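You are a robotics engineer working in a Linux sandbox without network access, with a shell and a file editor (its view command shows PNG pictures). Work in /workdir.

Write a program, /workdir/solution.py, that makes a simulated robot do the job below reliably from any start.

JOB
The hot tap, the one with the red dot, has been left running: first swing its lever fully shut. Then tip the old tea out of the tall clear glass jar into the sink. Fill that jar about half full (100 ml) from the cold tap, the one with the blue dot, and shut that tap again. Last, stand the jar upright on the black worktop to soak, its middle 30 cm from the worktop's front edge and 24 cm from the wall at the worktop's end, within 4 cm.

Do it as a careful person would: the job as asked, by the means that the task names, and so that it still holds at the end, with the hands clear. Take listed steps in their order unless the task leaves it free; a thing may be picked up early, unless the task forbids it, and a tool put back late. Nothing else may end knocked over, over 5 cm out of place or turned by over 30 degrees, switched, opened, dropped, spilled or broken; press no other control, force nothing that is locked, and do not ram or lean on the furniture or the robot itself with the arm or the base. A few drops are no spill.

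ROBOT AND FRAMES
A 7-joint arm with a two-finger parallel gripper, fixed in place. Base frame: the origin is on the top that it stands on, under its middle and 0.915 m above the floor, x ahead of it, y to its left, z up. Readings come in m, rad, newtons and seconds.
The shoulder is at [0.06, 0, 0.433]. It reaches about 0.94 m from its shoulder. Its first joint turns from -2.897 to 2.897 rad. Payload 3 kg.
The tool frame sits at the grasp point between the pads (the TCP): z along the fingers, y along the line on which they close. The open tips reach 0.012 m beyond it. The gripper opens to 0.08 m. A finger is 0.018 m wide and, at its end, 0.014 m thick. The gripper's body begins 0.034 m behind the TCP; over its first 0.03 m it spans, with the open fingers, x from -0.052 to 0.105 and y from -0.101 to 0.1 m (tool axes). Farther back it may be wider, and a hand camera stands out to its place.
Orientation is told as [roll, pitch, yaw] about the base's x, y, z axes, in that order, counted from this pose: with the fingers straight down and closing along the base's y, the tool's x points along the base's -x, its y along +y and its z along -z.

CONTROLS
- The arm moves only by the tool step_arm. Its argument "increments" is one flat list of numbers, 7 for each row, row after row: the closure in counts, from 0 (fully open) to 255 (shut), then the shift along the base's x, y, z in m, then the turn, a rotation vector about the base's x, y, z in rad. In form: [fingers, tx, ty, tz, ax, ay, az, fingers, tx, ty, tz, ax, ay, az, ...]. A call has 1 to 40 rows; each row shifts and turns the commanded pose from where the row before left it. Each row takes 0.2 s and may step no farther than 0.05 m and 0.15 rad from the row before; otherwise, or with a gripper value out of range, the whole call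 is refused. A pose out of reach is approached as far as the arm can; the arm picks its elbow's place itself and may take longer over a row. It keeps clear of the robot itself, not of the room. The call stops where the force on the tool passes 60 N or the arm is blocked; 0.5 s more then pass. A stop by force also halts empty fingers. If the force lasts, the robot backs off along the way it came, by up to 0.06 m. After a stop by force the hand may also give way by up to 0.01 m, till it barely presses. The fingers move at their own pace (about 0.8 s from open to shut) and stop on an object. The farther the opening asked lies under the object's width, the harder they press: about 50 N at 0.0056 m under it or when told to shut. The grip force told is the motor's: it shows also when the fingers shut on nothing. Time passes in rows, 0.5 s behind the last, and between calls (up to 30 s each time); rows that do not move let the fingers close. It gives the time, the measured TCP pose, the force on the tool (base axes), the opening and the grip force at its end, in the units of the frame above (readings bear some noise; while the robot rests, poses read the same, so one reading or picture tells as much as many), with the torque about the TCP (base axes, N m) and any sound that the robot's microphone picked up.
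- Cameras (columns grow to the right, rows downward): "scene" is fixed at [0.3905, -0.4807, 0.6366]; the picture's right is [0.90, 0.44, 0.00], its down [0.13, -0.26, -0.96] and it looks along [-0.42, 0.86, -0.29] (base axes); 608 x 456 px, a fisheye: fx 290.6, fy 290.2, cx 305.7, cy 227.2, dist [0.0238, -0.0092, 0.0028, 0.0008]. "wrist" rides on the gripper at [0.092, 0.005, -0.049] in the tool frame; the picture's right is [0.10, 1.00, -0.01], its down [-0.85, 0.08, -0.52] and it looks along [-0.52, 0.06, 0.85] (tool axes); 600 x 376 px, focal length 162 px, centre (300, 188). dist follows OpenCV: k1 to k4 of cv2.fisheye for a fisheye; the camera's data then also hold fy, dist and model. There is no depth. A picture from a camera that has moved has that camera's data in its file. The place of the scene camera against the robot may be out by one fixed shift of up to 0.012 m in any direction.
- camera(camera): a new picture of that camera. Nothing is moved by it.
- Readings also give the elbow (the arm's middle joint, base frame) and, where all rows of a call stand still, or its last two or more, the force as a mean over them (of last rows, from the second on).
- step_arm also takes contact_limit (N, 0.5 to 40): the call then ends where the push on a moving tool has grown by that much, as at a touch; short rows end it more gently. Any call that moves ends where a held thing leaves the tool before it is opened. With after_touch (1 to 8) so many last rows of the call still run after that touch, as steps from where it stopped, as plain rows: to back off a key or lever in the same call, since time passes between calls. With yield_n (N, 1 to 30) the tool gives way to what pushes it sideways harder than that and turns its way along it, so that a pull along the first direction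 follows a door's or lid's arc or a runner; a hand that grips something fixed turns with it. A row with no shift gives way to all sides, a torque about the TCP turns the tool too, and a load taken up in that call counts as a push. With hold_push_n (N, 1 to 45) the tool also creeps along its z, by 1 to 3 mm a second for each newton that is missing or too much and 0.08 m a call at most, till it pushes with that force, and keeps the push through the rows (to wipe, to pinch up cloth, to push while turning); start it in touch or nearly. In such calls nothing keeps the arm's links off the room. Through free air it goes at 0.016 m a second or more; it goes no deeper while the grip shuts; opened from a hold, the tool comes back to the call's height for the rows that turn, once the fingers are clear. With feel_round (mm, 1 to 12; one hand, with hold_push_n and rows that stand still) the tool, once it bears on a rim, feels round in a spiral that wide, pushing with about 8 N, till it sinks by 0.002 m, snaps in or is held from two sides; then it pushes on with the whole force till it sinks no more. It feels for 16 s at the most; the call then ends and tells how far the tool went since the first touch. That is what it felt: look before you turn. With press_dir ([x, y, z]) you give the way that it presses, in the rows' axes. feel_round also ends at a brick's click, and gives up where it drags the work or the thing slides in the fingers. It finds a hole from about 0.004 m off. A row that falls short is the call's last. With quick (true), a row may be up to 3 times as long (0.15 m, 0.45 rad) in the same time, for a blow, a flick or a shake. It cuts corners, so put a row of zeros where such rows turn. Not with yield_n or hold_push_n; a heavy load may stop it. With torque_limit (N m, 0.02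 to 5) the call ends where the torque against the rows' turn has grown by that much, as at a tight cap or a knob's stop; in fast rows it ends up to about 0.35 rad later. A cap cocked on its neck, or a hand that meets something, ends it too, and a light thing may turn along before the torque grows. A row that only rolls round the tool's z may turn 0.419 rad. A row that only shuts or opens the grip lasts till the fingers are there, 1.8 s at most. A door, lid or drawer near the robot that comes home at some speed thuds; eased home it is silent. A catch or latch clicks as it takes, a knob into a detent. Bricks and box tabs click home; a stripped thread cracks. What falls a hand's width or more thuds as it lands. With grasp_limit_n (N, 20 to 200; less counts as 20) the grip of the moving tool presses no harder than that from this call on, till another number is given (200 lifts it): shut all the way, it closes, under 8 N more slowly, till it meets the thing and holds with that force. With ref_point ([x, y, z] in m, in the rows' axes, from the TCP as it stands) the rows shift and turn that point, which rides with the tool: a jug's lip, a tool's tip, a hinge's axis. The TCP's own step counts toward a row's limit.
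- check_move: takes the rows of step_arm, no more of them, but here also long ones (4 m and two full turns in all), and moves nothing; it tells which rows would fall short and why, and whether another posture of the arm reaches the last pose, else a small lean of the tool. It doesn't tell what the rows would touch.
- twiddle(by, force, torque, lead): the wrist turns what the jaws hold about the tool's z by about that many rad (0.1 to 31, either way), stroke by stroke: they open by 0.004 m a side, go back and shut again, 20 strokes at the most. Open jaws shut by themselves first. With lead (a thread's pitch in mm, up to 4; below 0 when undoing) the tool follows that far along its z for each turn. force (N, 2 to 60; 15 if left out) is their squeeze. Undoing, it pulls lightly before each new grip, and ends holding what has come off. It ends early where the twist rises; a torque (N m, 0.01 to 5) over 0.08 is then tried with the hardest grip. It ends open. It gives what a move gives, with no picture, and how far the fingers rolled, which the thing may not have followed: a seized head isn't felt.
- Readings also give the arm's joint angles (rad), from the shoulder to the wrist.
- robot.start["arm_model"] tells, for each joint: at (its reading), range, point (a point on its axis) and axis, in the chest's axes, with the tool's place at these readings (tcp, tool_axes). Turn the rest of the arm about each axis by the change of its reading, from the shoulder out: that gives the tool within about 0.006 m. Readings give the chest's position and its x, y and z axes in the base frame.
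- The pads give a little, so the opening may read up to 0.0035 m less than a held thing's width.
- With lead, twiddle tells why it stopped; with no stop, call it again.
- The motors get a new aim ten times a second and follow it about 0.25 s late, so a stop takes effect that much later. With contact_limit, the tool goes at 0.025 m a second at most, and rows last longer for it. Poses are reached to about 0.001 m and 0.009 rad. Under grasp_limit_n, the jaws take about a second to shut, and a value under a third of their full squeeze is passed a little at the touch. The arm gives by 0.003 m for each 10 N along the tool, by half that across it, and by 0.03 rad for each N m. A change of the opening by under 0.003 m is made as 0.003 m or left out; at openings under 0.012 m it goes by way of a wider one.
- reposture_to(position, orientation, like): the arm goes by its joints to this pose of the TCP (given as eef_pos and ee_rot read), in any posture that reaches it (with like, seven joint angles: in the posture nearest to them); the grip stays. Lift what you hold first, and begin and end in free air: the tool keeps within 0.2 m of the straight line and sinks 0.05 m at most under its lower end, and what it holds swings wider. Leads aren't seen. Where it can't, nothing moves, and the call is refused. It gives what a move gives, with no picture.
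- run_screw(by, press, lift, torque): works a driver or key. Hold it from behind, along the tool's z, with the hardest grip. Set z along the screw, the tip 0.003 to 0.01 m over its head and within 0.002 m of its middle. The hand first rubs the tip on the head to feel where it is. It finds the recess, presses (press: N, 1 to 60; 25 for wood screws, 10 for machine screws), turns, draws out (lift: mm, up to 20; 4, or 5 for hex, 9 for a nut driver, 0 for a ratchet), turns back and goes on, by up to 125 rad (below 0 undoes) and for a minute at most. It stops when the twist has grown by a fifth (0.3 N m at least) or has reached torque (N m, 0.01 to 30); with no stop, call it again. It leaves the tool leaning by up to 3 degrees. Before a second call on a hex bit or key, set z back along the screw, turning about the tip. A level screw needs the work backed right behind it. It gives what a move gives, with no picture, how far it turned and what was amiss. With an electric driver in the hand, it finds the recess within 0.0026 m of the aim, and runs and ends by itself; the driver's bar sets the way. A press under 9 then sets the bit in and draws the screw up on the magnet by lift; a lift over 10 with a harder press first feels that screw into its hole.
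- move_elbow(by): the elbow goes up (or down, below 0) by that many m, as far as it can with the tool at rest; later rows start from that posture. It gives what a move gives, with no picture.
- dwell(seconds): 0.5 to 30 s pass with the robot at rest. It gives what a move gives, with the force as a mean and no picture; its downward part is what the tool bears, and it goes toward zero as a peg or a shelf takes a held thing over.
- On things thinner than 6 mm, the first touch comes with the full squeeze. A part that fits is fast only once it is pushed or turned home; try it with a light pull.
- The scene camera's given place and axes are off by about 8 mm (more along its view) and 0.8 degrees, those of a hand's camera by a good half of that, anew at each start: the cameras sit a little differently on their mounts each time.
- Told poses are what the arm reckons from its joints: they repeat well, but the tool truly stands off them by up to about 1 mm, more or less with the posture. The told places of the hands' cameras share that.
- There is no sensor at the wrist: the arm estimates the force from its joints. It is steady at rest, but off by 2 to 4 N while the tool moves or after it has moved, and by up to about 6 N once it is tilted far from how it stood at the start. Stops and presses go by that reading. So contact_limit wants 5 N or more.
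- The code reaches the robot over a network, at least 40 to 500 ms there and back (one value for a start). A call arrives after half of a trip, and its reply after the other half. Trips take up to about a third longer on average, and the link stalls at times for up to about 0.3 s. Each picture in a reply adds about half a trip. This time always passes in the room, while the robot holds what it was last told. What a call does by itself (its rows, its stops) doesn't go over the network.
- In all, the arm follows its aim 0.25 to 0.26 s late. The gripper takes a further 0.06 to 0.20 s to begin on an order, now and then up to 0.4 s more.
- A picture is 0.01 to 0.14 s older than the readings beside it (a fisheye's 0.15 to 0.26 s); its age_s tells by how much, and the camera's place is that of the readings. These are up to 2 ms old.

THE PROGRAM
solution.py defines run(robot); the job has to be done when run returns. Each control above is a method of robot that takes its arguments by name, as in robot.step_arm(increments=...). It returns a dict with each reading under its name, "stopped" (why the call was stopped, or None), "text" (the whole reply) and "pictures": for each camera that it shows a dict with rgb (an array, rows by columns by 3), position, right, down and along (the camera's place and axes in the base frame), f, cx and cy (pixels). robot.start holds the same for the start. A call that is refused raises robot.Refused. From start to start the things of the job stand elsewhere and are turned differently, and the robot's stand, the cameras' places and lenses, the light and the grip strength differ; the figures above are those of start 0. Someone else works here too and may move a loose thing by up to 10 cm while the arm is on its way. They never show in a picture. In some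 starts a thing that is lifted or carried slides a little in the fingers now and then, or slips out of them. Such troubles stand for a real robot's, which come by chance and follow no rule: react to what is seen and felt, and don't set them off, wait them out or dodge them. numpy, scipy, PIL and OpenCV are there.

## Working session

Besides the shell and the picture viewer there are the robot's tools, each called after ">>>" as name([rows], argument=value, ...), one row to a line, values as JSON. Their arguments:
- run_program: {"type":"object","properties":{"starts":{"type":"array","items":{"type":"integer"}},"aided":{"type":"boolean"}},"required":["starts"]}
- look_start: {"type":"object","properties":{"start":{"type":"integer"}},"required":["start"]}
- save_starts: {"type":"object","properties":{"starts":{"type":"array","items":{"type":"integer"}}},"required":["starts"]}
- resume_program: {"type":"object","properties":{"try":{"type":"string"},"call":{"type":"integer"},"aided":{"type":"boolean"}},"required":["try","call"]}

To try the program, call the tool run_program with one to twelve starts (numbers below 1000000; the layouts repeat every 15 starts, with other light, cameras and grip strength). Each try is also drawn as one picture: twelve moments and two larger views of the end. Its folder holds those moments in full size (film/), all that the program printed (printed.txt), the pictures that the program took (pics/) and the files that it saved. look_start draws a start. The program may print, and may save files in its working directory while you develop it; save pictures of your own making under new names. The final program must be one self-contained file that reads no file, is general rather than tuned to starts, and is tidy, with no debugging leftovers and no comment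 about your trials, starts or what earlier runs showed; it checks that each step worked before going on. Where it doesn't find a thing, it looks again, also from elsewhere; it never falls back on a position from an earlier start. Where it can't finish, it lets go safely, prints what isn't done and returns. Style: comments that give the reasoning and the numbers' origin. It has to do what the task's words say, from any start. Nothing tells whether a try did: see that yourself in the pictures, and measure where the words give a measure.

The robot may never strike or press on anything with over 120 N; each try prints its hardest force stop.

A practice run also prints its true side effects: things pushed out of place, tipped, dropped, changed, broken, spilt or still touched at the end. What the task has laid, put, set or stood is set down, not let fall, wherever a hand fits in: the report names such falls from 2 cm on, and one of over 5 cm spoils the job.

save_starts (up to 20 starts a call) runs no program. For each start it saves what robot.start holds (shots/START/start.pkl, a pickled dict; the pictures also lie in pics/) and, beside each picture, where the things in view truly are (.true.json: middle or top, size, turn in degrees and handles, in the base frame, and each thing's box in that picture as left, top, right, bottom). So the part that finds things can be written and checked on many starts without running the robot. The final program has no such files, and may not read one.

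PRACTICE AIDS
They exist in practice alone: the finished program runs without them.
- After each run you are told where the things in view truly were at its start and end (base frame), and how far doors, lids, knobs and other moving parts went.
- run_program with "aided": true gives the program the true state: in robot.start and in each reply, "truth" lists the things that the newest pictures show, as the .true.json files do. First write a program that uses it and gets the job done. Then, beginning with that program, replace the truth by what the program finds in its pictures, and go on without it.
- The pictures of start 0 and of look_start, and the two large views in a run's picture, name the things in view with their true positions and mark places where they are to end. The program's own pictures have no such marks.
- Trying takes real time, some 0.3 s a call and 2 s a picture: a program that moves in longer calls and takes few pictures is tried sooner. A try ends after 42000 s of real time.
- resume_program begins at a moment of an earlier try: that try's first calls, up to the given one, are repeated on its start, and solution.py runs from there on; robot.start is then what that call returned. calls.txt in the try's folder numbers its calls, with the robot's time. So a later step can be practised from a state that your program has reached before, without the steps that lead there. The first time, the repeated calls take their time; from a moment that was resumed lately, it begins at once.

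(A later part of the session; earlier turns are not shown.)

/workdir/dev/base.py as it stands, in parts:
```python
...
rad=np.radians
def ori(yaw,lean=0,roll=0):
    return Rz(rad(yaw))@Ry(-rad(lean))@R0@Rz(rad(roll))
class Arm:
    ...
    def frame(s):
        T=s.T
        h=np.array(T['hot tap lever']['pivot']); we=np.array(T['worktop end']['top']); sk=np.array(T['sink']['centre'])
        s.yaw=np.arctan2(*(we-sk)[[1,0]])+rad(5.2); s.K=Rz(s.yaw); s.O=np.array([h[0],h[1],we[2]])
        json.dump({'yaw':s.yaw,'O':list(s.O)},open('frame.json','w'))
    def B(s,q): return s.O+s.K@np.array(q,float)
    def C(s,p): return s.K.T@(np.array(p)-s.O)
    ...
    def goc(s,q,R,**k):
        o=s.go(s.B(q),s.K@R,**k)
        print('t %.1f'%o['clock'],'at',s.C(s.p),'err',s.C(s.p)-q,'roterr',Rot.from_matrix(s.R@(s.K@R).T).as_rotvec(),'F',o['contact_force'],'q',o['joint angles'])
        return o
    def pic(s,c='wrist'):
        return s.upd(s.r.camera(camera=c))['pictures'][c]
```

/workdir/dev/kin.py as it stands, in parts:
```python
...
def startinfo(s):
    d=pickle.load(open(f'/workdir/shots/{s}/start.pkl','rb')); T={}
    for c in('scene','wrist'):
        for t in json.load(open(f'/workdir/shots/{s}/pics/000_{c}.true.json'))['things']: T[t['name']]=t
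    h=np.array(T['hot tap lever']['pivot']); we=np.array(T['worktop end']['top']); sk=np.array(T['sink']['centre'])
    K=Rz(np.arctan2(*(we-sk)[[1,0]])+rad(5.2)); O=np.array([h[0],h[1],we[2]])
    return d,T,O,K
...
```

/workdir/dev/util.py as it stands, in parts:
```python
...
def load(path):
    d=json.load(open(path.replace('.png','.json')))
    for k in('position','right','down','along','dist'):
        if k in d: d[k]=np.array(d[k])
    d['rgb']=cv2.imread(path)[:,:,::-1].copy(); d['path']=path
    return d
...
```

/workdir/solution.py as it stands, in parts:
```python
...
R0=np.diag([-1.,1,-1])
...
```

```bash
cd /workdir; cat > dev/e4.py <<'E'
def run(robot):
    a=Arm(robot); a.frame()
    def S(y,l): return ori(y,l,180)
    def go(q,R,**k): return a.go(a.B(q),a.K@R,**k)
    go([.12,-.2,.28],S(130,25)); go([.15,-.25,.25],S(70,65)); go([.4,-.3,.25],S(30,78))
    for lean,u in ((78,.52),(84,.52),(90,.52),(78,.61)):
        go([u,-.35,.2],S(15,lean)); go([u,-.35,.12],S(15,lean))
        o=go([u,-.35,.03],S(15,lean),contact_limit=8,v=.004); print(lean,a.C(a.p),o['torque'],o['joint angles'],[(k,o[k][:90]) for k in o if 'stopped in' in k or 'reach' in k])
        go([u,-.35,.2],S(15,lean))
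E
cat dev/base.py dev/e4.py > solution.py
```

```text
(no output)
```

>>> run_program(starts=[14], aided=true)

```text
start 14: the program ran to its end; ended at 41 s after 19 calls; force stops 0; side effects: none; picture: runs/007_start14/film.png
truly, at the start (base frame, m): hot tap lever middle [0.316, 0.218, 0.128], turned to 40.0 degrees (shut 0.0, open 90.0); small glass jar middle [0.731, 0.166, 0.043], turned 11.0 degrees; sink middle [0.175, 0.035, -0.091], turned -87.0 degrees; worktop end top [0.838, 0.01, -0.015], turned -87.0 degrees; cold tap lever middle [0.491, 0.221, 0.128], turned to 0.0 degrees (shut 0.0, open 90.0); hand soap pump middle [0.474, 0.293, 0.176], slid to -0.0 (shut 0.0, open 0.013); hand soap bottle middle [0.477, 0.299, 0.068], turned -26.0 degrees; pink dosing cup middle [0.602, 0.248, 0.015], turned -120.0 degrees
truly, at the end (base frame, m): hot tap lever middle [0.316, 0.218, 0.128], turned to 40.0 degrees (shut 0.0, open 90.0); small glass jar middle [0.731, 0.166, 0.043], turned 11.0 degrees; sink middle [0.175, 0.035, -0.091], turned -87.0 degrees; worktop end top [0.838, 0.01, -0.015], turned -87.0 degrees; green tumbler middle [0.952, 0.031, 0.068], turned -87.0 degrees; glass ramekin middle [0.806, 0.258, 0.005], turned -44.0 degrees; glass ramekin middle [0.892, 0.288, 0.005], turned -40.0 degrees
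truly, parts that move: hot tap lever turns from 0 (shut) to 90 (open) degrees: 40 at the start, 40 to 40 on the way, 40 at the end; cold tap lever turns from 0 (shut) to 90 (open) degrees: 0 at the start, 0 to 0 on the way, 0 at the end; hand soap pump slides from 0 (shut) to 13 (open) mm: -0 at the start, -0 to -0 on the way, -0 at the end; right sink cupboard door turns from 0 (shut) to 105 (open) degrees: 0 at the start, 0 to 0 on the way, 0 at the end
STOP stopped in row 22: the force on the tool changed by as much as was asked; the commanded pose now lies on the row's line, as far along as the tool got
78 [ 0.5206 -0.351   0.0414] [0.04, -0.29, -0.31] [-0.185, 1.365, -0.024, 1.166, 2.466, 0.855, 0.396] [('stopped in row 22', 'the force on the tool changed by as much as was asked; the commanded pose now lies on the ')]
STOP stopped in row 20: the force on the tool changed by as much as was asked; the commanded pose now lies on the row's line, as far along as the tool got
84 [ 0.52   -0.3497  0.047 ] [0.02, 0.11, -0.02] [-0.215, 1.379, -0.003, 1.182, 2.492, 0.977, 0.34] [('stopped in row 20', 'the force on the tool changed by as much as was asked; the commanded pose now lies on the ')]
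STOP stopped in row 19: the force on the tool changed by as much as was asked; the commanded pose now lies on the row's line, as far along as the tool got
90 [ 0.5212 -0.3501  0.0516] [-0.06, 0.09, -0.08] [-0.244, 1.41, 0.021, 1.166, 2.499, 1.084, 0.307] [('stopped in row 19', 'the force on the tool changed by as much as was asked; the commanded pose now lies on the ')]
78 [ 0.6088 -0.3498  0.1125] [0.05, -0.24, 0.07] [-0.003, 1.698, -0.483, 0.447, 2.548, 0.59, 0.949] [('out of reach, approached as far as the arm can', 'row 3 (row 3: joint 2 at its end (1 is at the shoulder); short by 0.004 m and 0.0 rad)')]
```

```bash
cd /workdir
cat > dev/e5.py <<'E'
LOG=[];OUT=[]
def run(robot):
    a=Arm(robot); a.frame()
    last=[None,None]; ph=['']
    upd=a.upd
    def say(*x): OUT.append(' '.join(map(str,x))); open('out.txt','w').write('\n'.join(OUT)+'\n')
    globals()['print']=lambda *x:None
    def watch(o):
        upd(o)
        J=[t for t in o.get('truth',[]) if t['name']=='small glass jar']
        if J and 'eef_pos' in o:
            c=np.array(J[0]['centre']); w=a.C(c); h=a.R.T@(c-a.p)
            if last[0] is not None and (np.linalg.norm(h-last[1]) if a.grip==255 else np.linalg.norm(w-last[0]))>.0025:
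                say('t',o['clock'],ph[0],'jar',np.round(1000*last[0]),np.round(1000*w),'hand',np.round(1000*last[1]),np.round(1000*h),'tilt',J[0]['tilt'],'gap',o['finger_gap'],o['finger_force'],(o['stopped'] or '')[:48],o.get('heard',''))
            last[:]=w,h
        if a.grip==255 and o.get('finger_gap',1)<.03: raise StopIteration
        return o
    a.upd=watch
    def snap(tag,c='wrist'):
        p=a.pic(c); LOG.append(dict(tag=tag,cam=c,truth=a.o.get('truth'),p=list(a.p),R=a.R.tolist(),grip=a.grip)); json.dump(LOG,open('log.json','w'))
    def S(y,l=80): return ori(y,l,180)
    sh=a.C([.06,0,.433])
    a.go(a.B([.12,-.2,.28]),a.R); a.goc([.12,-.2,.28],S(130,25)); a.goc([.15,-.25,.25],S(70,65))
    a.goc([.33,-.3,.25],S(40,68)); snap('survey')
    def side(xy,dy=28): return np.degrees(np.arctan2(xy[1]-sh[1],xy[0]-sh[0]))+dy
    def at(xy,y,back,z): return np.array([xy[0]-back*np.cos(rad(y)),xy[1]-back*np.sin(rad(y)),z])
    def jar(): return a.C(a.T['small glass jar']['centre'])
    def G(n,*x,**k): ph[0]=n; a.goc(*x,**k)
    def pick(n):
        for k in range(3):
            j=jar(); y=side(j)
            G('high'+n,at(j,y,.07,.2),S(y))
            if np.linalg.norm(jar()-j)>.005: continue
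            G('pre'+n,at(j,y,.06,.09),S(y)); snap('pre')
            if np.linalg.norm(jar()-j)<.005: break
            a.goc(at(j,y,.07,.2),S(y))
        G('in'+n,at(j,y,-.001,.075),S(y),v=.01)
        a.grip=255; o=a.run([[255,0,0,0,0,0,0]]*5)
        G('lift'+n,at(j,y,-.001,.115),S(y),v=.01); snap('held')
    def put(n,j):
        y=side(j)
        G('carry'+n,at(j,y,-.001,.115),S(y),v=.025,w=.08); snap('held')
        G('down'+n,at(j,y,-.001,.068),S(y),contact_limit=6,v=.004)
        a.grip=0; a.run([[0]*7]*5)
        G('back'+n,at(j,y,.06,.1),S(y),v=.02); a.goc(at(j,y,.08,.22),S(y,70)); a.goc([.2,-.2,.22],S(70,70))
    try:
        pick('1')
        G('hub',[.33,-.27,.115],S(40),v=.025)
        G('sink',[.14,-.22,.115],S(60),v=.025); snap('held')
        G('pour',[.14,-.21,.085],ori(60,80,180-60)); G('pour2',[.14,-.21,.085],ori(60,80,180-125),w=.06); a.upd(robot.dwell(seconds=2))
        G('unpour',[.14,-.22,.115],S(60)); snap('emptied')
        put('1',[.42,-.33]); pick('2')
        G('sink2',[.16,-.22,.115],S(65),v=.025)
        G('prefill',at([.18,-.114],65,.06,.03),S(65),v=.025); snap('prefill')
        G('fill',at([.18,-.114],65,.003,.03),S(65),v=.025); a.upd(robot.dwell(seconds=10))
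        G('unfill',at([.18,-.114],65,.06,.03),S(65),v=.025)
        G('rise',[.16,-.22,.115],S(65),v=.025)
        put('2',[.42,-.33]); pick('3'); put('3',[.475,-.161])
    except StopIteration:
        say('lost'); snap('lost'); snap('lost','scene')
E
cat dev/base.py dev/e5.py > solution.py
```

```text
(no output)
```

>>> run_program(starts=[1,6,11,13,20,21,22,23,24,25,26,27], aided=true)

```text
start 1: the program ran to its end; ended at 125 s after 62 calls; force stops 0; side effects: none; picture: runs/008_start1/film.png
truly, at the start (base frame, m): hot tap lever middle [0.05, 0.381, 0.132], turned to 40.0 degrees (shut 0.0, open 90.0); small glass jar middle [0.504, 0.56, 0.047], turned 101.0 degrees; sink middle [0.075, 0.151, -0.086], turned -43.0 degrees; worktop end top [0.571, 0.592, -0.01], turned -43.0 degrees
truly, at the end (base frame, m): hot tap lever middle [0.05, 0.381, 0.132], turned to 40.0 degrees (shut 0.0, open 90.0); small glass jar middle [0.485, 0.619, 0.047], turned 110.0 degrees; sink middle [0.075, 0.151, -0.086], turned -43.0 degrees; worktop end top [0.571, 0.592, -0.01], turned -43.0 degrees; cold tap lever middle [0.174, 0.504, 0.132], turned to 0.0 degrees (shut 0.0, open 90.0); hand soap pump middle [0.113, 0.544, 0.181], slid to -0.0 (shut 0.0, open 0.013); pink dosing cup middle [0.215, 0.557, 0.019], turned -58.0 degrees; hand soap bottle middle [0.11, 0.551, 0.073], turned 17.0 degrees; glass ramekin middle [0.297, 0.698, 0.01], turned -51.0 degrees; glass ramekin middle [0.36, 0.762, 0.01], turned -28.0 degrees; bottle brush middle [-0.113, 0.314, 0.014], turned 47.0 degrees
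truly, parts that move: hot tap lever turns from 0 (shut) to 90 (open) degrees: 40 at the start, 40 to 40 on the way, 40 at the end; cold tap lever turns from 0 (shut) to 90 (open) degrees: 0 at the start, 0 to 0 on the way, 0 at the end; hand soap pump slides from 0 (shut) to 13 (open) mm: -0 at the start, -0 to -0 on the way, -0 at the end

start 6: the program ran to its end; ended at 58 s after 34 calls; force stops 0; side effects: sill jar0 tipped; the hand isn't clear of sill jar0; picture: runs/008_start6/film.png
truly, at the start (base frame, m): hot tap lever middle [0.284, 0.219, 0.133], turned to 40.0 degrees (shut 0.0, open 90.0); small glass jar middle [0.702, -0.05, 0.048], turned -149.0 degrees; sink middle [0.146, 0.034, -0.086], turned -86.0 degrees; worktop end top [0.809, 0.021, -0.009], turned -86.0 degrees; hand soap pump middle [0.44, 0.297, 0.182], slid to -0.0 (shut 0.0, open 0.013); cold tap lever middle [0.458, 0.226, 0.133], turned to 0.0 degrees (shut 0.0, open 90.0); hand soap bottle middle [0.443, 0.303, 0.074], turned -26.0 degrees; bottle brush middle [0.144, 0.278, 0.014], turned 4.0 degrees; pink dosing cup middle [0.596, 0.203, 0.02], turned -136.0 degrees; sink window sash middle [0.467, 0.445, 0.666], turned to 0.0 degrees (shut 0.0, open 60.0)
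truly, at the end (base frame, m): hot tap lever middle [0.284, 0.219, 0.133], turned to 40.0 degrees (shut 0.0, open 90.0); small glass jar middle [0.779, -0.046, 0.02], turned -68.0 degrees; sink middle [0.146, 0.034, -0.086], turned -86.0 degrees; worktop end top [0.809, 0.021, -0.009], turned -86.0 degrees; green tumbler middle [0.922, 0.044, 0.073], turned -86.0 degrees; pink dosing cup middle [0.596, 0.203, 0.02], turned -136.0 degrees; glass ramekin middle [0.772, 0.273, 0.011], turned -79.0 degrees; glass ramekin middle [0.691, 0.304, 0.011], turned -131.0 degrees; glass ramekin middle [0.857, 0.303, 0.011], turned -107.0 degrees; sink plug middle [0.462, -0.005, -0.145], turned -138.0 degrees; cold tap lever middle [0.458, 0.226, 0.133], turned to 0.0 degrees (shut 0.0, open 90.0)
truly, parts that move: hot tap lever turns from 0 (shut) to 90 (open) degrees: 40 at the start, 40 to 40 on the way, 40 at the end; hand soap pump slides from 0 (shut) to 13 (open) mm: -0 at the start, -0 to -0 on the way, -0 at the end; cold tap lever turns from 0 (shut) to 90 (open) degrees: 0 at the start, 0 to 0 on the way, 0 at the end; sink window sash turns from 0 (shut) to 60 (open) degrees: 0 at the start, 0 to 0 on the way, 0 at the end

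start 11: the program ran to its end; ended at 108 s after 62 calls; force stops 0; side effects: none; picture: runs/008_start11/film.png
truly, at the start (base frame, m): hot tap lever middle [0.046, 0.428, 0.13], turned to 40.0 degrees (shut 0.0, open 90.0); small glass jar middle [0.617, 0.552, 0.046], turned -128.0 degrees; sink middle [0.09, 0.201, -0.088], turned -38.0 degrees; worktop end top [0.547, 0.682, -0.012], turned -38.0 degrees; cold tap lever middle [0.159, 0.561, 0.13], turned to 0.0 degrees (shut 0.0, open 90.0); hand soap pump middle [0.095, 0.596, 0.179], slid to -0.0 (shut 0.0, open 0.013); hand soap bottle middle [0.091, 0.602, 0.071], turned 22.0 degrees; bottle brush middle [-0.111, 0.347, 0.012], turned 52.0 degrees; pink dosing cup middle [0.235, 0.674, 0.017], turned -31.0 degrees
truly, at the end (base frame, m): hot tap lever middle [0.046, 0.428, 0.13], turned to 40.0 degrees (shut 0.0, open 90.0); small glass jar middle [0.457, 0.702, 0.045], turned -117.0 degrees; sink middle [0.09, 0.201, -0.088], turned -38.0 degrees; worktop end top [0.547, 0.682, -0.012], turned -38.0 degrees; cold tap lever middle [0.159, 0.561, 0.13], turned to 0.0 degrees (shut 0.0, open 90.0); hand soap pump middle [0.095, 0.596, 0.179], slid to -0.0 (shut 0.0, open 0.013); pink dosing cup middle [0.235, 0.674, 0.017], turned -31.0 degrees; hand soap bottle middle [0.091, 0.602, 0.071], turned 22.0 degrees; sink plug middle [0.365, 0.447, -0.148], turned -84.0 degrees; glass ramekin middle [0.256, 0.78, 0.008], turned -2.0 degrees; glass ramekin middle [0.337, 0.822, 0.008], turned 14.0 degrees; bottle brush middle [-0.111, 0.347, 0.012], turned 52.0 degrees
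truly, parts that move: hot tap lever turns from 0 (shut) to 90 (open) degrees: 40 at the start, 40 to 40 on the way, 40 at the end; cold tap lever turns from 0 (shut) to 90 (open) degrees: 0 at the start, 0 to 0 on the way, 0 at the end; hand soap pump slides from 0 (shut) to 13 (open) mm: -0 at the start, -0 to -0 on the way, -0 at the end

start 13: the program ran to its end; ended at 116 s after 62 calls; force stops 0; side effects: none; picture: runs/008_start13/film.png
truly, at the start (base frame, m): hot tap lever middle [0.039, 0.411, 0.132], turned to 40.0 degrees (shut 0.0, open 90.0); small glass jar middle [0.648, 0.504, 0.048], turned -1.0 degrees; sink middle [0.074, 0.183, -0.086], turned -41.0 degrees; worktop end top [0.55, 0.644, -0.01], turned -41.0 degrees; cold tap lever middle [0.158, 0.54, 0.132], turned to 0.0 degrees (shut 0.0, open 90.0); hand soap pump middle [0.094, 0.577, 0.181], slid to -0.0 (shut 0.0, open 0.013); hand soap bottle middle [0.092, 0.583, 0.073], turned 20.0 degrees; pink dosing cup middle [0.241, 0.654, 0.019], turned -94.0 degrees
truly, at the end (base frame, m): hot tap lever middle [0.039, 0.411, 0.132], turned to 40.0 degrees (shut 0.0, open 90.0); small glass jar middle [0.464, 0.667, 0.048], turned 10.0 degrees; sink middle [0.074, 0.183, -0.086], turned -41.0 degrees; worktop end top [0.55, 0.644, -0.01], turned -41.0 degrees; cold tap lever middle [0.158, 0.54, 0.132], turned to 0.0 degrees (shut 0.0, open 90.0); hand soap pump middle [0.094, 0.577, 0.181], slid to -0.0 (shut 0.0, open 0.013); pink dosing cup middle [0.241, 0.654, 0.019], turned -94.0 degrees; hand soap bottle middle [0.092, 0.583, 0.073], turned 20.0 degrees; sink plug middle [0.354, 0.383, -0.146], turned -81.0 degrees; glass ramekin middle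 [0.266, 0.749, 0.01], turned -11.0 degrees; glass ramekin middle [0.345, 0.79, 0.01], turned -81.0 degrees; bottle brush middle [-0.12, 0.337, 0.014], turned 49.0 degrees
truly, parts that move: hot tap lever turns from 0 (shut) to 90 (open) degrees: 40 at the start, 40 to 40 on the way, 40 at the end; cold tap lever turns from 0 (shut) to 90 (open) degrees: 0 at the start, 0 to 0 on the way, 0 at the end; hand soap pump slides from 0 (shut) to 13 (open) mm: -0 at the start, -0 to -0 on the way, -0 at the end

start 20: the program ran to its end; ended at 114 s after 62 calls; force stops 0; side effects: none; picture: runs/008_start20/film.png
truly, at the start (base frame, m): hot tap lever middle [0.323, 0.263, 0.131], turned to 40.0 degrees (shut 0.0, open 90.0); small glass jar middle [0.753, 0.117, 0.046], turned -118.0 degrees; sink middle [0.185, 0.078, -0.088], turned -86.0 degrees; worktop end top [0.848, 0.065, -0.012], turned -86.0 degrees; cold tap lever middle [0.497, 0.27, 0.131], turned to 0.0 degrees (shut 0.0, open 90.0); pink dosing cup middle [0.602, 0.277, 0.018], turned -55.0 degrees
truly, at the end (base frame, m): hot tap lever middle [0.323, 0.263, 0.131], turned to 40.0 degrees (shut 0.0, open 90.0); small glass jar middle [0.803, 0.144, 0.046], turned -116.0 degrees; sink middle [0.185, 0.078, -0.088], turned -86.0 degrees; worktop end top [0.848, 0.065, -0.012], turned -86.0 degrees; cold tap lever middle [0.497, 0.27, 0.131], turned to 0.0 degrees (shut 0.0, open 90.0); hand soap pump middle [0.479, 0.341, 0.179], slid to -0.0 (shut 0.0, open 0.013); pink dosing cup middle [0.602, 0.277, 0.018], turned -55.0 degrees; hand soap bottle middle [0.482, 0.347, 0.071], turned -26.0 degrees; sink plug middle [0.567, 0.033, -0.148], turned -121.0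 degrees; glass ramekin middle [0.728, 0.326, 0.008], turned -106.0 degrees; glass ramekin middle [0.81, 0.321, 0.008], turned -72.0 degrees; bottle brush middle [0.144, 0.32, 0.012], turned 4.0 degrees
truly, parts that move: hot tap lever turns from 0 (shut) to 90 (open) degrees: 40 at the start, 40 to 40 on the way, 40 at the end; cold tap lever turns from 0 (shut) to 90 (open) degrees: 0 at the start, 0 to 0 on the way, 0 at the end; hand soap pump slides from 0 (shut) to 13 (open) mm: -0 at the start, -0 to -0 on the way, -0 at the end

start 21: the program ran to its end; ended at 132 s after 62 calls; force stops 0; side effects: none; picture: runs/008_start21/film.png
truly, at the start (base frame, m): hot tap lever middle [0.284, 0.219, 0.133], turned to 40.0 degrees (shut 0.0, open 90.0); small glass jar middle [0.702, -0.049, 0.048], turned -149.0 degrees; sink middle [0.146, 0.034, -0.086], turned -86.0 degrees; worktop end top [0.809, 0.021, -0.009], turned -86.0 degrees; cold tap lever middle [0.458, 0.226, 0.133], turned to 0.0 degrees (shut 0.0, open 90.0); hand soap pump middle [0.44, 0.298, 0.181], slid to -0.0 (shut 0.0, open 0.013); pink dosing cup middle [0.596, 0.203, 0.02], turned -136.0 degrees; hand soap bottle middle [0.442, 0.303, 0.074], turned -25.0 degrees; glass ramekin middle [0.691, 0.304, 0.011], turned -131.0 degrees; glass ramekin middle [0.772, 0.274, 0.011], turned -79.0 degrees
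truly, at the end (base frame, m): hot tap lever middle [0.284, 0.219, 0.133], turned to 40.0 degrees (shut 0.0, open 90.0); small glass jar middle [0.764, 0.099, 0.048], turned -141.0 degrees; sink middle [0.146, 0.034, -0.086], turned -86.0 degrees; worktop end top [0.809, 0.021, -0.009], turned -86.0 degrees; cold tap lever middle [0.458, 0.226, 0.133], turned to 0.0 degrees (shut 0.0, open 90.0); hand soap pump middle [0.44, 0.298, 0.181], slid to -0.0 (shut 0.0, open 0.013); pink dosing cup middle [0.596, 0.203, 0.02], turned -136.0 degrees; hand soap bottle middle [0.442, 0.303, 0.074], turned -25.0 degrees; sink plug middle [0.462, -0.005, -0.145], turned -138.0 degrees; glass ramekin middle [0.691, 0.304, 0.011], turned -131.0 degrees; glass ramekin middle [0.772, 0.274, 0.011], turned -79.0 degrees; bottle brush middle [0.144, 0.278, 0.014], turned 4.0 degrees
truly, parts that move: hot tap lever turns from 0 (shut) to 90 (open) degrees: 40 at the start, 40 to 40 on the way, 40 at the end; cold tap lever turns from 0 (shut) to 90 (open) degrees: 0 at the start, 0 to 0 on the way, 0 at the end; hand soap pump slides from 0 (shut) to 13 (open) mm: -0 at the start, -0 to -0 on the way, -0 at the end

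start 22: the program ran to its end; ended at 113 s after 62 calls; force stops 0; side effects: none; picture: runs/008_start22/film.png
truly, at the start (base frame, m): hot tap lever middle [0.391, 0.168, 0.132], turned to 40.0 degrees (shut 0.0, open 90.0); small glass jar middle [0.769, -0.013, 0.047], turned 44.0 degrees; sink middle [0.228, 0.005, -0.086], turned -94.0 degrees; worktop end top [0.881, -0.106, -0.01], turned -94.0 degrees; hand soap pump middle [0.557, 0.221, 0.181], slid to -0.0 (shut 0.0, open 0.013); cold tap lever middle [0.565, 0.149, 0.132], turned to 0.0 degrees (shut 0.0, open 90.0); bottle brush middle [0.236, 0.253, 0.014], turned -4.0 degrees; hand soap bottle middle [0.561, 0.227, 0.073], turned -34.0 degrees
truly, at the end (base frame, m): hot tap lever middle [0.391, 0.168, 0.132], turned to 40.0 degrees (shut 0.0, open 90.0); small glass jar middle [0.848, -0.022, 0.047], turned 44.0 degrees; sink middle [0.228, 0.005, -0.086], turned -94.0 degrees; worktop end top [0.881, -0.106, -0.01], turned -94.0 degrees; cold tap lever middle [0.565, 0.149, 0.132], turned to 0.0 degrees (shut 0.0, open 90.0); hand soap pump middle [0.557, 0.221, 0.181], slid to -0.0 (shut 0.0, open 0.013); pink dosing cup middle [0.686, 0.13, 0.019], turned -50.0 degrees; hand soap bottle middle [0.561, 0.227, 0.073], turned -34.0 degrees; sink plug middle [0.566, -0.099, -0.146], turned -72.0 degrees; glass ramekin middle [0.798, 0.177, 0.01], turned -153.0 degrees; glass ramekin middle [0.881, 0.152, 0.01], turned -93.0 degrees; bottle brush middle [0.236, 0.253, 0.014], turned -4.0 degrees
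truly, parts that move: hot tap lever turns from 0 (shut) to 90 (open) degrees: 40 at the start, 40 to 40 on the way, 40 at the end; hand soap pump slides from 0 (shut) to 13 (open) mm: -0 at the start, -0 to -0 on the way, -0 at the end; cold tap lever turns from 0 (shut) to 90 (open) degrees: 0 at the start, 0 to 0 on the way, 0 at the end

start 23: the program ran to its end; ended at 139 s after 62 calls; force stops 0; side effects: none; picture: runs/008_start23/film.png
truly, at the start (base frame, m): hot tap lever middle [0.458, 0.187, 0.13], turned to 40.0 degrees (shut 0.0, open 90.0); small glass jar middle [0.844, -0.227, 0.045], turned -18.0 degrees; sink middle [0.297, 0.021, -0.089], turned -93.0 degrees; worktop end top [0.952, -0.078, -0.012], turned -93.0 degrees; hand soap pump middle [0.623, 0.243, 0.179], slid to -0.0 (shut 0.0, open 0.013); cold tap lever middle [0.632, 0.171, 0.13], turned to 0.0 degrees (shut 0.0, open 90.0); bottle brush middle [0.302, 0.269, 0.011], turned -3.0 degrees; hand soap bottle middle [0.626, 0.249, 0.071], turned -33.0 degrees
truly, at the end (base frame, m): hot tap lever middle [0.458, 0.187, 0.13], turned to 40.0 degrees (shut 0.0, open 90.0); small glass jar middle [0.918, 0.005, 0.045], turned -1.0 degrees; sink middle [0.297, 0.021, -0.089], turned -93.0 degrees; worktop end top [0.952, -0.078, -0.012], turned -93.0 degrees; cold tap lever middle [0.632, 0.171, 0.13], turned to 0.0 degrees (shut 0.0, open 90.0); hand soap pump middle [0.623, 0.243, 0.179], slid to -0.0 (shut 0.0, open 0.013); pink dosing cup middle [0.752, 0.18, 0.017], turned -107.0 degrees; hand soap bottle middle [0.626, 0.249, 0.071], turned -33.0 degrees; sink plug middle [0.647, -0.071, -0.148], turned -83.0 degrees; glass ramekin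 middle [0.863, 0.201, 0.008], turned -59.0 degrees; glass ramekin middle [0.947, 0.18, 0.008], turned -104.0 degrees; bottle brush middle [0.302, 0.269, 0.011], turned -3.0 degrees
truly, parts that move: hot tap lever turns from 0 (shut) to 90 (open) degrees: 40 at the start, 40 to 40 on the way, 40 at the end; hand soap pump slides from 0 (shut) to 13 (open) mm: -0 at the start, -0 to -0 on the way, -0 at the end; cold tap lever turns from 0 (shut) to 90 (open) degrees: 0 at the start, 0 to 0 on the way, 0 at the end

start 24: the program ran to its end; ended at 124 s after 66 calls; force stops 0; side effects: none; picture: runs/008_start24/film.png
truly, at the start (base frame, m): hot tap lever middle [0.39, 0.169, 0.129], turned to 40.0 degrees (shut 0.0, open 90.0); small glass jar middle [0.798, 0.02, 0.044], turned 85.0 degrees; sink middle [0.222, 0.01, -0.09], turned -96.0 degrees; worktop end top [0.873, -0.117, -0.013], turned -96.0 degrees; cold tap lever middle [0.563, 0.145, 0.129], turned to 0.0 degrees (shut 0.0, open 90.0); hand soap pump middle [0.557, 0.218, 0.177], slid to -0.0 (shut 0.0, open 0.013); hand soap bottle middle [0.561, 0.224, 0.07], turned -36.0 degrees; pink dosing cup middle [0.628, 0.132, 0.016], turned -69.0 degrees; glass ramekin middle [0.794, 0.168, 0.007], turned -126.0 degrees
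truly, at the end (base frame, m): hot tap lever middle [0.39, 0.169, 0.129], turned to 40.0 degrees (shut 0.0, open 90.0); small glass jar middle [0.841, -0.032, 0.044], turned 89.0 degrees; sink middle [0.222, 0.01, -0.09], turned -96.0 degrees; worktop end top [0.873, -0.117, -0.013], turned -96.0 degrees; cold tap lever middle [0.563, 0.145, 0.129], turned to 0.0 degrees (shut 0.0, open 90.0); hand soap pump middle [0.557, 0.218, 0.177], slid to -0.0 (shut 0.0, open 0.013); pink dosing cup middle [0.628, 0.132, 0.016], turned -69.0 degrees; hand soap bottle middle [0.561, 0.224, 0.07], turned -36.0 degrees; sink plug middle [0.564, -0.084, -0.149], turned -84.0 degrees; glass ramekin middle [0.794, 0.168, 0.007], turned -126.0 degrees; glass ramekin middle [0.877, 0.14, 0.007], turned -80.0 degrees; bottle brush middle [0.238, 0.258, 0.01], turned -6.0 degrees
truly, parts that move: hot tap lever turns from 0 (shut) to 90 (open) degrees: 40 at the start, 40 to 40 on the way, 40 at the end; cold tap lever turns from 0 (shut) to 90 (open) degrees: 0 at the start, 0 to 0 on the way, 0 at the end; hand soap pump slides from 0 (shut) to 13 (open) mm: -0 at the start, -0 to -0 on the way, -0 at the end

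start 25: the program ran to its end; ended at 111 s after 62 calls; force stops 0; side effects: none; picture: runs/008_start25/film.png
truly, at the start (base frame, m): hot tap lever middle [0.109, 0.407, 0.134], turned to 40.0 degrees (shut 0.0, open 90.0); small glass jar middle [0.509, 0.537, 0.049], turned 70.0 degrees; sink middle [0.107, 0.176, -0.085], turned -50.0 degrees; worktop end top [0.65, 0.556, -0.008], turned -50.0 degrees; bottle brush middle [-0.061, 0.359, 0.015], turned 40.0 degrees; hand soap pump middle [0.189, 0.562, 0.182], slid to -0.0 (shut 0.0, open 0.013); cold tap lever middle [0.246, 0.515, 0.134], turned to 0.0 degrees (shut 0.0, open 90.0); hand soap bottle middle [0.188, 0.568, 0.075], turned 11.0 degrees; pink dosing cup middle [0.277, 0.562, 0.021], turned -91.0 degrees
truly, at the end (base frame, m): hot tap lever middle [0.109, 0.407, 0.134], turned to 40.0 degrees (shut 0.0, open 90.0); small glass jar middle [0.567, 0.593, 0.049], turned 56.0 degrees; sink middle [0.107, 0.176, -0.085], turned -50.0 degrees; worktop end top [0.65, 0.556, -0.008], turned -50.0 degrees; cold tap lever middle [0.246, 0.515, 0.134], turned to 0.0 degrees (shut 0.0, open 90.0); hand soap pump middle [0.189, 0.562, 0.182], slid to -0.0 (shut 0.0, open 0.013); pink dosing cup middle [0.277, 0.562, 0.021], turned -91.0 degrees; hand soap bottle middle [0.188, 0.568, 0.075], turned 11.0 degrees; sink plug middle [0.43, 0.371, -0.144], turned -3.0 degrees; glass ramekin middle [0.382, 0.703, 0.012], turned -30.0 degrees; glass ramekin middle [0.477, 0.732, 0.012], turned -78.0 degrees; bottle brush middle [-0.061, 0.359, 0.015], turned 40.0 degrees
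truly, parts that move: hot tap lever turns from 0 (shut) to 90 (open) degrees: 40 at the start, 40 to 40 on the way, 40 at the end; hand soap pump slides from 0 (shut) to 13 (open) mm: -0 at the start, -0 to -0 on the way, -0 at the end; cold tap lever turns from 0 (shut) to 90 (open) degrees: 0 at the start, 0 to 0 on the way, 0 at the end

start 26: the program ran to its end; ended at 123 s after 66 calls; force stops 0; side effects: none; picture: runs/008_start26/film.png
truly, at the start (base frame, m): hot tap lever middle [0.046, 0.428, 0.13], turned to 40.0 degrees (shut 0.0, open 90.0); small glass jar middle [0.617, 0.552, 0.046], turned -128.0 degrees; sink middle [0.09, 0.201, -0.088], turned -38.0 degrees; worktop end top [0.547, 0.682, -0.012], turned -38.0 degrees
truly, at the end (base frame, m): hot tap lever middle [0.046, 0.428, 0.13], turned to 40.0 degrees (shut 0.0, open 90.0); small glass jar middle [0.457, 0.701, 0.045], turned -113.0 degrees; sink middle [0.09, 0.201, -0.088], turned -38.0 degrees; worktop end top [0.547, 0.682, -0.012], turned -38.0 degrees; cold tap lever middle [0.159, 0.561, 0.13], turned to 0.0 degrees (shut 0.0, open 90.0); hand soap pump middle [0.095, 0.596, 0.179], slid to -0.0 (shut 0.0, open 0.013); pink dosing cup middle [0.235, 0.674, 0.017], turned -31.0 degrees; hand soap bottle middle [0.091, 0.602, 0.071], turned 22.0 degrees; sink plug middle [0.365, 0.447, -0.148], turned -84.0 degrees; glass ramekin middle [0.256, 0.78, 0.008], turned -2.0 degrees; glass ramekin middle [0.337, 0.822, 0.008], turned 14.0 degrees; bottle brush middle [-0.111, 0.347, 0.012], turned 52.0 degrees
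truly, parts that move: hot tap lever turns from 0 (shut) to 90 (open) degrees: 40 at the start, 40 to 40 on the way, 40 at the end; cold tap lever turns from 0 (shut) to 90 (open) degrees: 0 at the start, 0 to 0 on the way, 0 at the end; hand soap pump slides from 0 (shut) to 13 (open) mm: -0 at the start, -0 to -0 on the way, -0 at the end

start 27: the program ran to its end; ended at 124 s after 62 calls; force stops 0; side effects: none; picture: runs/008_start27/film.png
truly, at the start (base frame, m): hot tap lever middle [0.313, 0.185, 0.129], turned to 40.0 degrees (shut 0.0, open 90.0); small glass jar middle [0.795, -0.061, 0.044], turned 104.0 degrees; sink middle [0.152, 0.019, -0.09], turned -94.0 degrees; worktop end top [0.807, -0.081, -0.013], turned -94.0 degrees; cold tap lever middle [0.487, 0.169, 0.129], turned to 0.0 degrees (shut 0.0, open 90.0); hand soap pump middle [0.478, 0.241, 0.177], slid to -0.0 (shut 0.0, open 0.013); hand soap bottle middle [0.482, 0.247, 0.07], turned -33.0 degrees; pink dosing cup middle [0.595, 0.18, 0.016], turned -100.0 degrees
truly, at the end (base frame, m): hot tap lever middle [0.313, 0.185, 0.129], turned to 40.0 degrees (shut 0.0, open 90.0); small glass jar middle [0.773, 0.003, 0.044], turned 106.0 degrees; sink middle [0.152, 0.019, -0.09], turned -94.0 degrees; worktop end top [0.807, -0.081, -0.013], turned -94.0 degrees; cold tap lever middle [0.487, 0.169, 0.129], turned to 0.0 degrees (shut 0.0, open 90.0); hand soap pump middle [0.478, 0.241, 0.177], slid to -0.0 (shut 0.0, open 0.013); pink dosing cup middle [0.595, 0.18, 0.016], turned -100.0 degrees; hand soap bottle middle [0.482, 0.247, 0.07], turned -33.0 degrees; sink plug middle [0.485, -0.107, -0.149], turned -95.0 degrees; glass ramekin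 middle [0.727, 0.209, 0.006], turned -53.0 degrees; glass ramekin middle [0.803, 0.18, 0.006], turned -94.0 degrees; bottle brush middle [0.157, 0.268, 0.01], turned -4.0 degrees
truly, parts that move: hot tap lever turns from 0 (shut) to 90 (open) degrees: 40 at the start, 40 to 40 on the way, 40 at the end; cold tap lever turns from 0 (shut) to 90 (open) degrees: 0 at the start, 0 to 0 on the way, 0 at the end; hand soap pump slides from 0 (shut) to 13 (open) mm: -0 at the start, -0 to -0 on the way, -0 at the end
```

```bash
cd /workdir; for d in runs/008_*; do echo "== $d"; cat $d/out.txt 2>/dev/null | tr -s ' ' | sed 's/\. / /g; s/\.\]/]/g'; done
```

```text
== runs/008_start1
t 65.9 lift2 jar [ 421 -330 57] [ 422 -328 63] hand [-18 1 2] [-51 -0 10] tilt 1 gap 0.0575 52.6 
== runs/008_start11
== runs/008_start13
t 88.3 down2 jar [ 421 -330 58] [ 416 -321 58] hand [-18 0 2] [-18 -10 1] tilt 0 gap 0.0799 0.0 
== runs/008_start20
== runs/008_start21
== runs/008_start22
== runs/008_start23
== runs/008_start24
t 56.6 pre2 jar [ 421 -330 57] [ 455 -417 57] hand [-129 0 93] [-22 94 69] tilt 0 gap 0.0798 0.0 
== runs/008_start25
t 44.2 down1 jar [ 420 -330 57] [ 429 -337 57] hand [-18 -0 3] [-17 10 7] tilt 0 gap 0.0799 0.0 
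t 85.6 down2 jar [ 419 -329 57] [ 415 -321 57] hand [-17 -1 2] [-17 -11 2] tilt 0 gap 0.0799 0.0 
== runs/008_start26
t 19.1 lift1 jar [ 457 -377 58] [ 456 -377 71] hand [-16 -1 3] [-43 -1 7] tilt 0 gap 0.0588 38.6 
t 55.0 pre2 jar [ 419 -329 57] [ 445 -404 58] hand [-129 1 93] [-22 79 57] tilt 0 gap 0.0796 0.1 
t 56.6 pre2 jar [ 445 -404 58] [ 448 -413 58] hand [-22 79 57] [-130 88 85] tilt 0 gap 0.0796 0.2 
== runs/008_start27
t 18.9 lift1 jar [ 501 -223 57] [ 499 -224 70] hand [-18 -0 2] [-44 0 4] tilt 0 gap 0.0587 31.9 
== runs/008_start6
t 17.7 lift1 jar [ 404 -306 57] [ 409 -303 58] hand [-18 1 3] [-55 1 14] tilt 0 gap 0.056 29.3 
t 19.4 hub jar [ 409 -303 58] [ 354 -256 64] hand [-55 1 14] [-49 2 36] tilt 30 gap 0.0559 28.8 
t 21.6 sink jar [ 354 -256 64] [ 159 -187 64] hand [-49 2 36] [-41 2 46] tilt 43 gap 0.0557 27.8 
t 35.8 unpour jar [ 192 -183 100] [ 160 -188 63] hand [-40 1 45] [-44 1 47] tilt 44 gap 0.054 29.1 
t 42.7 down1 jar [ 460 -317 66] [ 475 -314 40] hand [-43 1 48] [-17 -0 60] tilt 79 gap 0.053 26.8 
t 44.7 down1 jar [ 475 -314 40] [ 471 -308 30] hand [-17 -0 60] [-27 -6 60] tilt 90 gap 0.08 0.0 
t 55.5 in2 jar [ 471 -308 30] [ 480 -306 29] hand [-49 1 69] [-44 1 17] tilt 90 gap 0.08 0.0 
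lost
```

```bash
cd /workdir
grep -h "^arc" runs/005_start{1,2,3,5,6,7,8,9,11,13,14}/printed.txt | python3 -c "
import sys,re,numpy as np
print([int(np.linalg.norm(eval(re.findall(r'\[.*?\]',l)[0]))) for l in sys.stdin])"
cat > dev/v1.py <<'E'
import cv2
import numpy as np
from scipy.optimize import least_squares
from scipy.spatial.transform import Rotation

UP = np.array([0.0, 0.0, 1.0])
DOT_RADIUS = 0.0072


def unit(v):
    return v / np.linalg.norm(v, axis=-1, keepdims=True)


def turn(rotvec):
    return Rotation.from_rotvec(rotvec).as_matrix()


def heading(deg):
    """Level unit vector(s) that many degrees anticlockwise from the x axis."""
    a = np.radians(deg)
    return np.stack([np.cos(a), np.sin(a), np.zeros_like(a)], axis=-1)


class View:
    """A wrist picture with the camera's pose; axes holds right, down, along as columns."""

    def __init__(self, picture, position, axes, tcp, tool, gap):
        self.rgb = np.asarray(picture["rgb"], np.float32)
        self.grey = cv2.GaussianBlur(self.rgb.mean(axis=2), (0, 0), 0.7)
        self.f, self.centre = picture["f"], np.array([picture["cx"], picture["cy"]])
        self.position, self.axes = position, axes
        self.hand = self._hand_mask(tcp, tool, gap)
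        # Contrast is judged on a log scale, which takes the exposure out; the offset keeps
        # the grain in the black worktop from counting as edges.
        self.tone = self.masked(np.log(self.grey + 20.0))

    def _hand_mask(self, tcp, tool, gap):
        """Pixels that the gripper covers, from its given sizes plus a few millimetres."""
        parts = [[(x, y, z) for x, z in ((-0.016, -0.032), (0.04, -0.06)) for y in (-0.11, 0.11)]]
        for side in (-1, 1):
            parts.append([(x, side * (gap / 2 + y), z) for x in (-0.012, 0.012)
                          for y, z in ((-0.002, 0.014), (0.016, 0.014), (-0.002, -0.036), (0.03, -0.036))])
        mask = np.zeros(self.grey.shape, np.uint8)
        for corners in parts:
            pixels = self.project(tcp + np.array(corners) @ tool.T)
            cv2.fillConvexPoly(mask, cv2.convexHull(np.round(pixels).astype(np.int32)), 1)
        return mask > 0

    def masked(self, image):
        return np.where(self.hand, np.nan, image).astype(np.float32)

    def project(self, points):
        local = (points - self.position) @ self.axes
        return self.centre + self.f * local[..., :2] / np.maximum(local[..., 2:], 1e-4)

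    def rays(self, pixels):
        xy = (np.asarray(pixels) - self.centre) / self.f
        return unit(np.concatenate([xy, np.ones_like(xy[..., :1])], axis=-1) @ self.axes.T)

    def depth(self, points):
        return (points - self.position) @ self.axes[:, 2]

    def at_pixels(self, pixels, image=None):
        """Bilinear samples of an image (the tone by default); NaN where nothing is seen."""
        image = self.tone if image is None else image
        flat = np.clip(pixels, -9, 9999).reshape(-1, 2).astype(np.float32)
        table = np.resize(flat, (len(flat) // 1000 + 1, 1000, 2))   # cv2.remap wants a 2-D table
        values = cv2.remap(image, table, None, cv2.INTER_LINEAR, borderValue=np.nan)
        return values.ravel()[:len(flat)].reshape(pixels.shape[:-1])

    def at(self, points, image=None):
        return self.at_pixels(self.project(points), image)


def room_heading(views):
    """Direction of the room's level edges in degrees, modulo 90.

    A straight edge and the camera span a plane; if the edge is level it runs along that
    plane's level line. Counter, sill and floorboards all agree on it and outvote the rest.
    """
    votes, weights = [], []
    for view in views:
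        lines = cv2.createLineSegmentDetector().detect(view.grey.astype(np.uint8))[0]
        if lines is None:
            continue
        ends = lines.reshape(-1, 2, 2)
        ends = ends[np.isfinite(view.at_pixels(ends.mean(axis=1)))]
        normals = unit(np.cross(view.rays(ends[:, 0]), view.rays(ends[:, 1])))
        lengths = np.linalg.norm(ends[:, 0] - ends[:, 1], axis=1)
        # Upright planes may hold upright edges, and level planes fix no direction.
        telling = (np.abs(normals[:, 2]) > 0.08) & (np.abs(normals[:, 2]) < 0.92)
        votes.append(np.degrees(np.arctan2(normals[:, 1], normals[:, 0])))
        weights.append(np.maximum(lengths - 15, 0) * telling)
    votes, weights = np.concatenate(votes), np.concatenate(weights)
    trials = np.arange(0, 90, 0.1)
    misses = (votes - trials[:, None] + 45) % 90 - 45
    return trials[np.argmax(np.exp(-0.5 * (misses / 1.5) ** 2) @ weights)]


def dot_blobs(view, colour):
    """Small compact patches of that colour, as rows of (column, row, radius in pixels)."""
    red, green, blue = cv2.split(cv2.GaussianBlur(view.rgb, (0, 0), 0.6))
    if colour == "red":     # the last term rejects both pink and brown
        excess = red - (green + blue) / 2 - 1.5 * np.abs(green - blue)
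    else:
        excess = np.minimum(blue - red, 2 * (blue - green))
    strong = (excess > 25) & (excess > 0.2 * np.maximum(red, blue)) & ~view.hand
    count, labels, stats, _ = cv2.connectedComponentsWithStats(strong.astype(np.uint8))
    blobs = []
    for label in range(1, count):
        left, top, width, height, area = stats[label]
        if 5 <= area <= 1500 and area > 0.4 * width * height:
            box = np.s_[top:top + height, left:left + width]
            patch = np.where(labels[box] == label, excess[box], 0)
            rows, columns = np.nonzero(patch > 0.5 * patch.max())
            blobs.append((left + columns.mean(), top + rows.mean(), np.sqrt(len(rows) / np.pi)))
    return np.array(blobs).reshape(-1, 3)


def dot_candidates(first, second, colour):
    """Places where both views see a dot-sized patch, each with its misfit."""
    found = []
    others = dot_blobs(second, colour)
    for a in dot_blobs(first, colour):
        for b in others:
            rays = np.stack([first.rays(a[:2]), -second.rays(b[:2])], axis=1)
            ranges = np.linalg.lstsq(rays, second.position - first.position, rcond=None)[0]
            p, q = first.position + ranges[0] * rays[:, 0], second.position - ranges[1] * rays[:, 1]
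            if ranges.min() < 0.08 or ranges.max() > 0.6 or np.linalg.norm(p - q) > 0.015:
                continue
            radii = np.array([a[2] * first.depth(p), b[2] * second.depth(q)]) / first.f
            wrong_size = np.abs(np.log(radii / DOT_RADIUS)).max()
            if wrong_size < 0.6:
                found.append(((p + q) / 2, np.linalg.norm(p - q) / 0.015 + wrong_size))
    return found


def find_dots(first, second):
    """The red and the blue dot: level with each other and side by side along the counter."""
    pairs = []
    blues = dot_candidates(first, second, "blue")
    for red, red_misfit in dot_candidates(first, second, "red"):
        for blue, blue_misfit in blues:
            along, across, rise = np.abs(blue - red)
            if 0.1 < along < 0.3 and across < 0.04 and rise < 0.025:
                pairs.append((red_misfit + blue_misfit, np.array([red, blue])))
    return min(pairs, key=lambda pair: pair[0])[1] if pairs else None


def adjust_dots(views, dots):
    """Fit both dots and the camera's seating error to all sightings of the dots.

    Returns the dots, the error (shift and turn, in the camera's axes) and the median miss in
    pixels. The stated error of the hand camera, 4 mm and half a degree, is the prior.
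    """
    sightings = []
    for view in views:
        for index, colour in enumerate(("red", "blue")):
            blobs = dot_blobs(view, colour)
            if len(blobs):
                offsets = np.linalg.norm(np.cross(view.rays(blobs[:, :2]), dots[index] - view.position), axis=1)
                near = blobs[offsets < 0.018]
                if len(near):
                    sightings.append((view, index, near[np.argmax(near[:, 2]), :2]))

    def misses(x):
        seat = turn(x[9:])
        local = np.array([((x[3 * i:3 * i + 3] - v.position) @ v.axes - x[6:9]) @ seat for v, i, _ in sightings])
        seen = np.array([(pixel - v.centre) / v.f for v, _, pixel in sightings])
        return views[0].f * (local[:, :2] / local[:, 2:] - seen).ravel()

    fit = least_squares(lambda x: np.concatenate([misses(x) / 0.4, x[6:9] / 0.004, x[9:] / 0.008]),
                        np.concatenate([dots.ravel(), np.zeros(6)]), loss="soft_l1", x_scale=0.001)
    return fit.x[:6].reshape(2, 3), fit.x[6:], misses(fit.x)
E
cat > dev/data.py <<'E'
import util, json, glob, pickle, numpy as np
from scipy.spatial.transform import Rotation as Rot
def loadrun(V,run,seat=None):
    O,K=util.frame(run+'/../'+run) if 0 else (None,None)
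    d=f'/workdir/runs/{run}'
    f=json.load(open(d+'/frame.json')); O=np.array(f['O']); K=V.turn([0,0,f['yaw']])
    L=[l for l in json.load(open(d+'/log.json')) if l['cam']=='wrist']
    P=sorted(glob.glob(d+'/pics/*_wrist.png'))[1:]
    assert len(P)==len(L),(len(P),len(L))
    class R:
        def get(s,tag,seat=None):
            out=[]
            for l,p in zip(L,P):
                if l['tag'] not in tag.split(): continue
                p=util.load(p); pos=K.T@(p['position']-O); ax=K.T@np.stack([p['right'],p['down'],p['along']],1)
                if s.seat is not None: pos=pos+ax@s.seat[:3]; ax=ax@V.turn(s.seat[3:])
                tcp=K.T@(np.array(l['p'])-O); tool=K.T@np.array(l['R'])
                v=V.View(p,pos,ax,tcp,tool,{0:.08,96:.05,255:.059}[l['grip']]); v.tcp=tcp; v.tool=tool; v.tag=l['tag']
                v.T={t['name']:t for t in l['truth']}
                v.jar=K.T@(np.array(v.T['small glass jar']['centre'])-O) if 'small glass jar' in v.T else None
                out.append(v)
            return out
    r=R(); r.seat=seat; r.O=O; r.K=K; r.yaw=np.degrees(f['yaw']); return r
R5=[f'005_start{s}' for s in (1,2,3,5,6,7,8,9,11,13,14)]
E
cat > dev/t1.py <<'E'
import v1 as V, pickle, time
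from data import *
from kin import startinfo,R0
np.set_printoptions(precision=1)
e=[]
for s in range(20):
    d,T,O,K=startinfo(s); p=d['pictures']['wrist']
    v=V.View(p,p['position'],np.stack([p['right'],p['down'],p['along']],1),np.array(d['eef_pos']),R0,.08)
    e.append((V.room_heading([v])-np.degrees(np.arctan2(K[1,0],K[0,0]))+45)%90-45)
print(np.array(e))
S={}
for run in R5:
    r=loadrun(V,run); L=r.get('look'); t=time.time()
    dots=V.find_dots(L[0],L[1])
    if dots is None: print(run,'none'); continue
    d2,seat,m=V.adjust_dots(L[:4]+r.get('overhot'),dots)
    d3,seat3,m3=V.adjust_dots(L[:4]+r.get('overhot athot shut overcold atcold'),dots); S[run]=seat3
    print(run[4:],'%.1f'%((V.room_heading(L)+45)%90-45),1000*dots[0],1000*d2.ravel(),1000*seat,1000*(seat3-seat)[:3],len(m)//2,'%.2f %.2f'%(np.median(abs(m)),abs(m).max()),'%.1fs'%(time.time()-t))
pickle.dump(S,open('seats.pkl','wb'))
E
cd dev; python3 t1.py
```

```text
[12, 5, 12, 6, 18, 15, 4, 20, 15, 2, 18, 14, 3, 17, 5, 19, 14, 4, 17, 13, 6, 15, 17, 4, 19, 13, 4, 14, 15, 5, 19]
[-0.7  0.3  0.7  0.1 -0.3 -0.4 -0.2 -0.6 -0.1 -0.5 -0.4  0.2 -0.9  0.2  0.3 -0.7 -0.1 -0.2 -0.1  0.2]
005_start1 none
005_start2 none
start3 0.3 [ -2.4 -14.7 176. ] [ -0.2  -0.4 159.1 180.2  -4.3 159.7] [ 5.4  3.5 -1.6 -4.7  4.9  6.1] [ 0.1 -0.5 -0.1] 11 0.11 0.44 0.6s
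start5 -0.2 [ -1.3  -2.2 168. ] [ -1.2  -0.5 162.1 180.9  -2.3 158.4] [ 0.1  0.1  1.  -8.5  5.8 -3.2] [ 1.4 -0.7  0.3] 12 0.23 6.09 0.5s
start6 -0.1 [ 20.3 -12.5 185.1] [  1.1  -0.6 163.8 179.2  -2.9 160.7] [ -2.1   7.6 -10.6   1.1   3.2  -0.1] [ 0.3 -0.8  0.5] 9 0.07 0.49 0.6s
start7 -0.1 [  1.7  -4.9 168.9] [ -2.2   1.6 159.2 187.8   3.7 148.6] [  2.4  -4.2  -8.5 -27.5  -1.5  -7.5] [-0.8  4.6  3.6] 12 0.33 9.75 0.4s
start8 0.0 [  0.4   6.9 154.9] [ -2.7   0.9 160.8 184.8   1.3 151.7] [ -1.4  -2.8  -5.9 -30.   -8.2  -8.9] [0.1 4.7 3. ] 12 0.60 8.59 0.5s
start9 -0.3 [ -2.9  -4.2 165. ] [ -2.7   0.6 161.3 183.4   1.5 154.9] [  4.3  -6.5  -0.1 -13.2  -4.2 -11.2] [0.9 2.  0.5] 12 0.25 10.56 0.5s
005_start11 none
005_start13 none
005_start14 none
```

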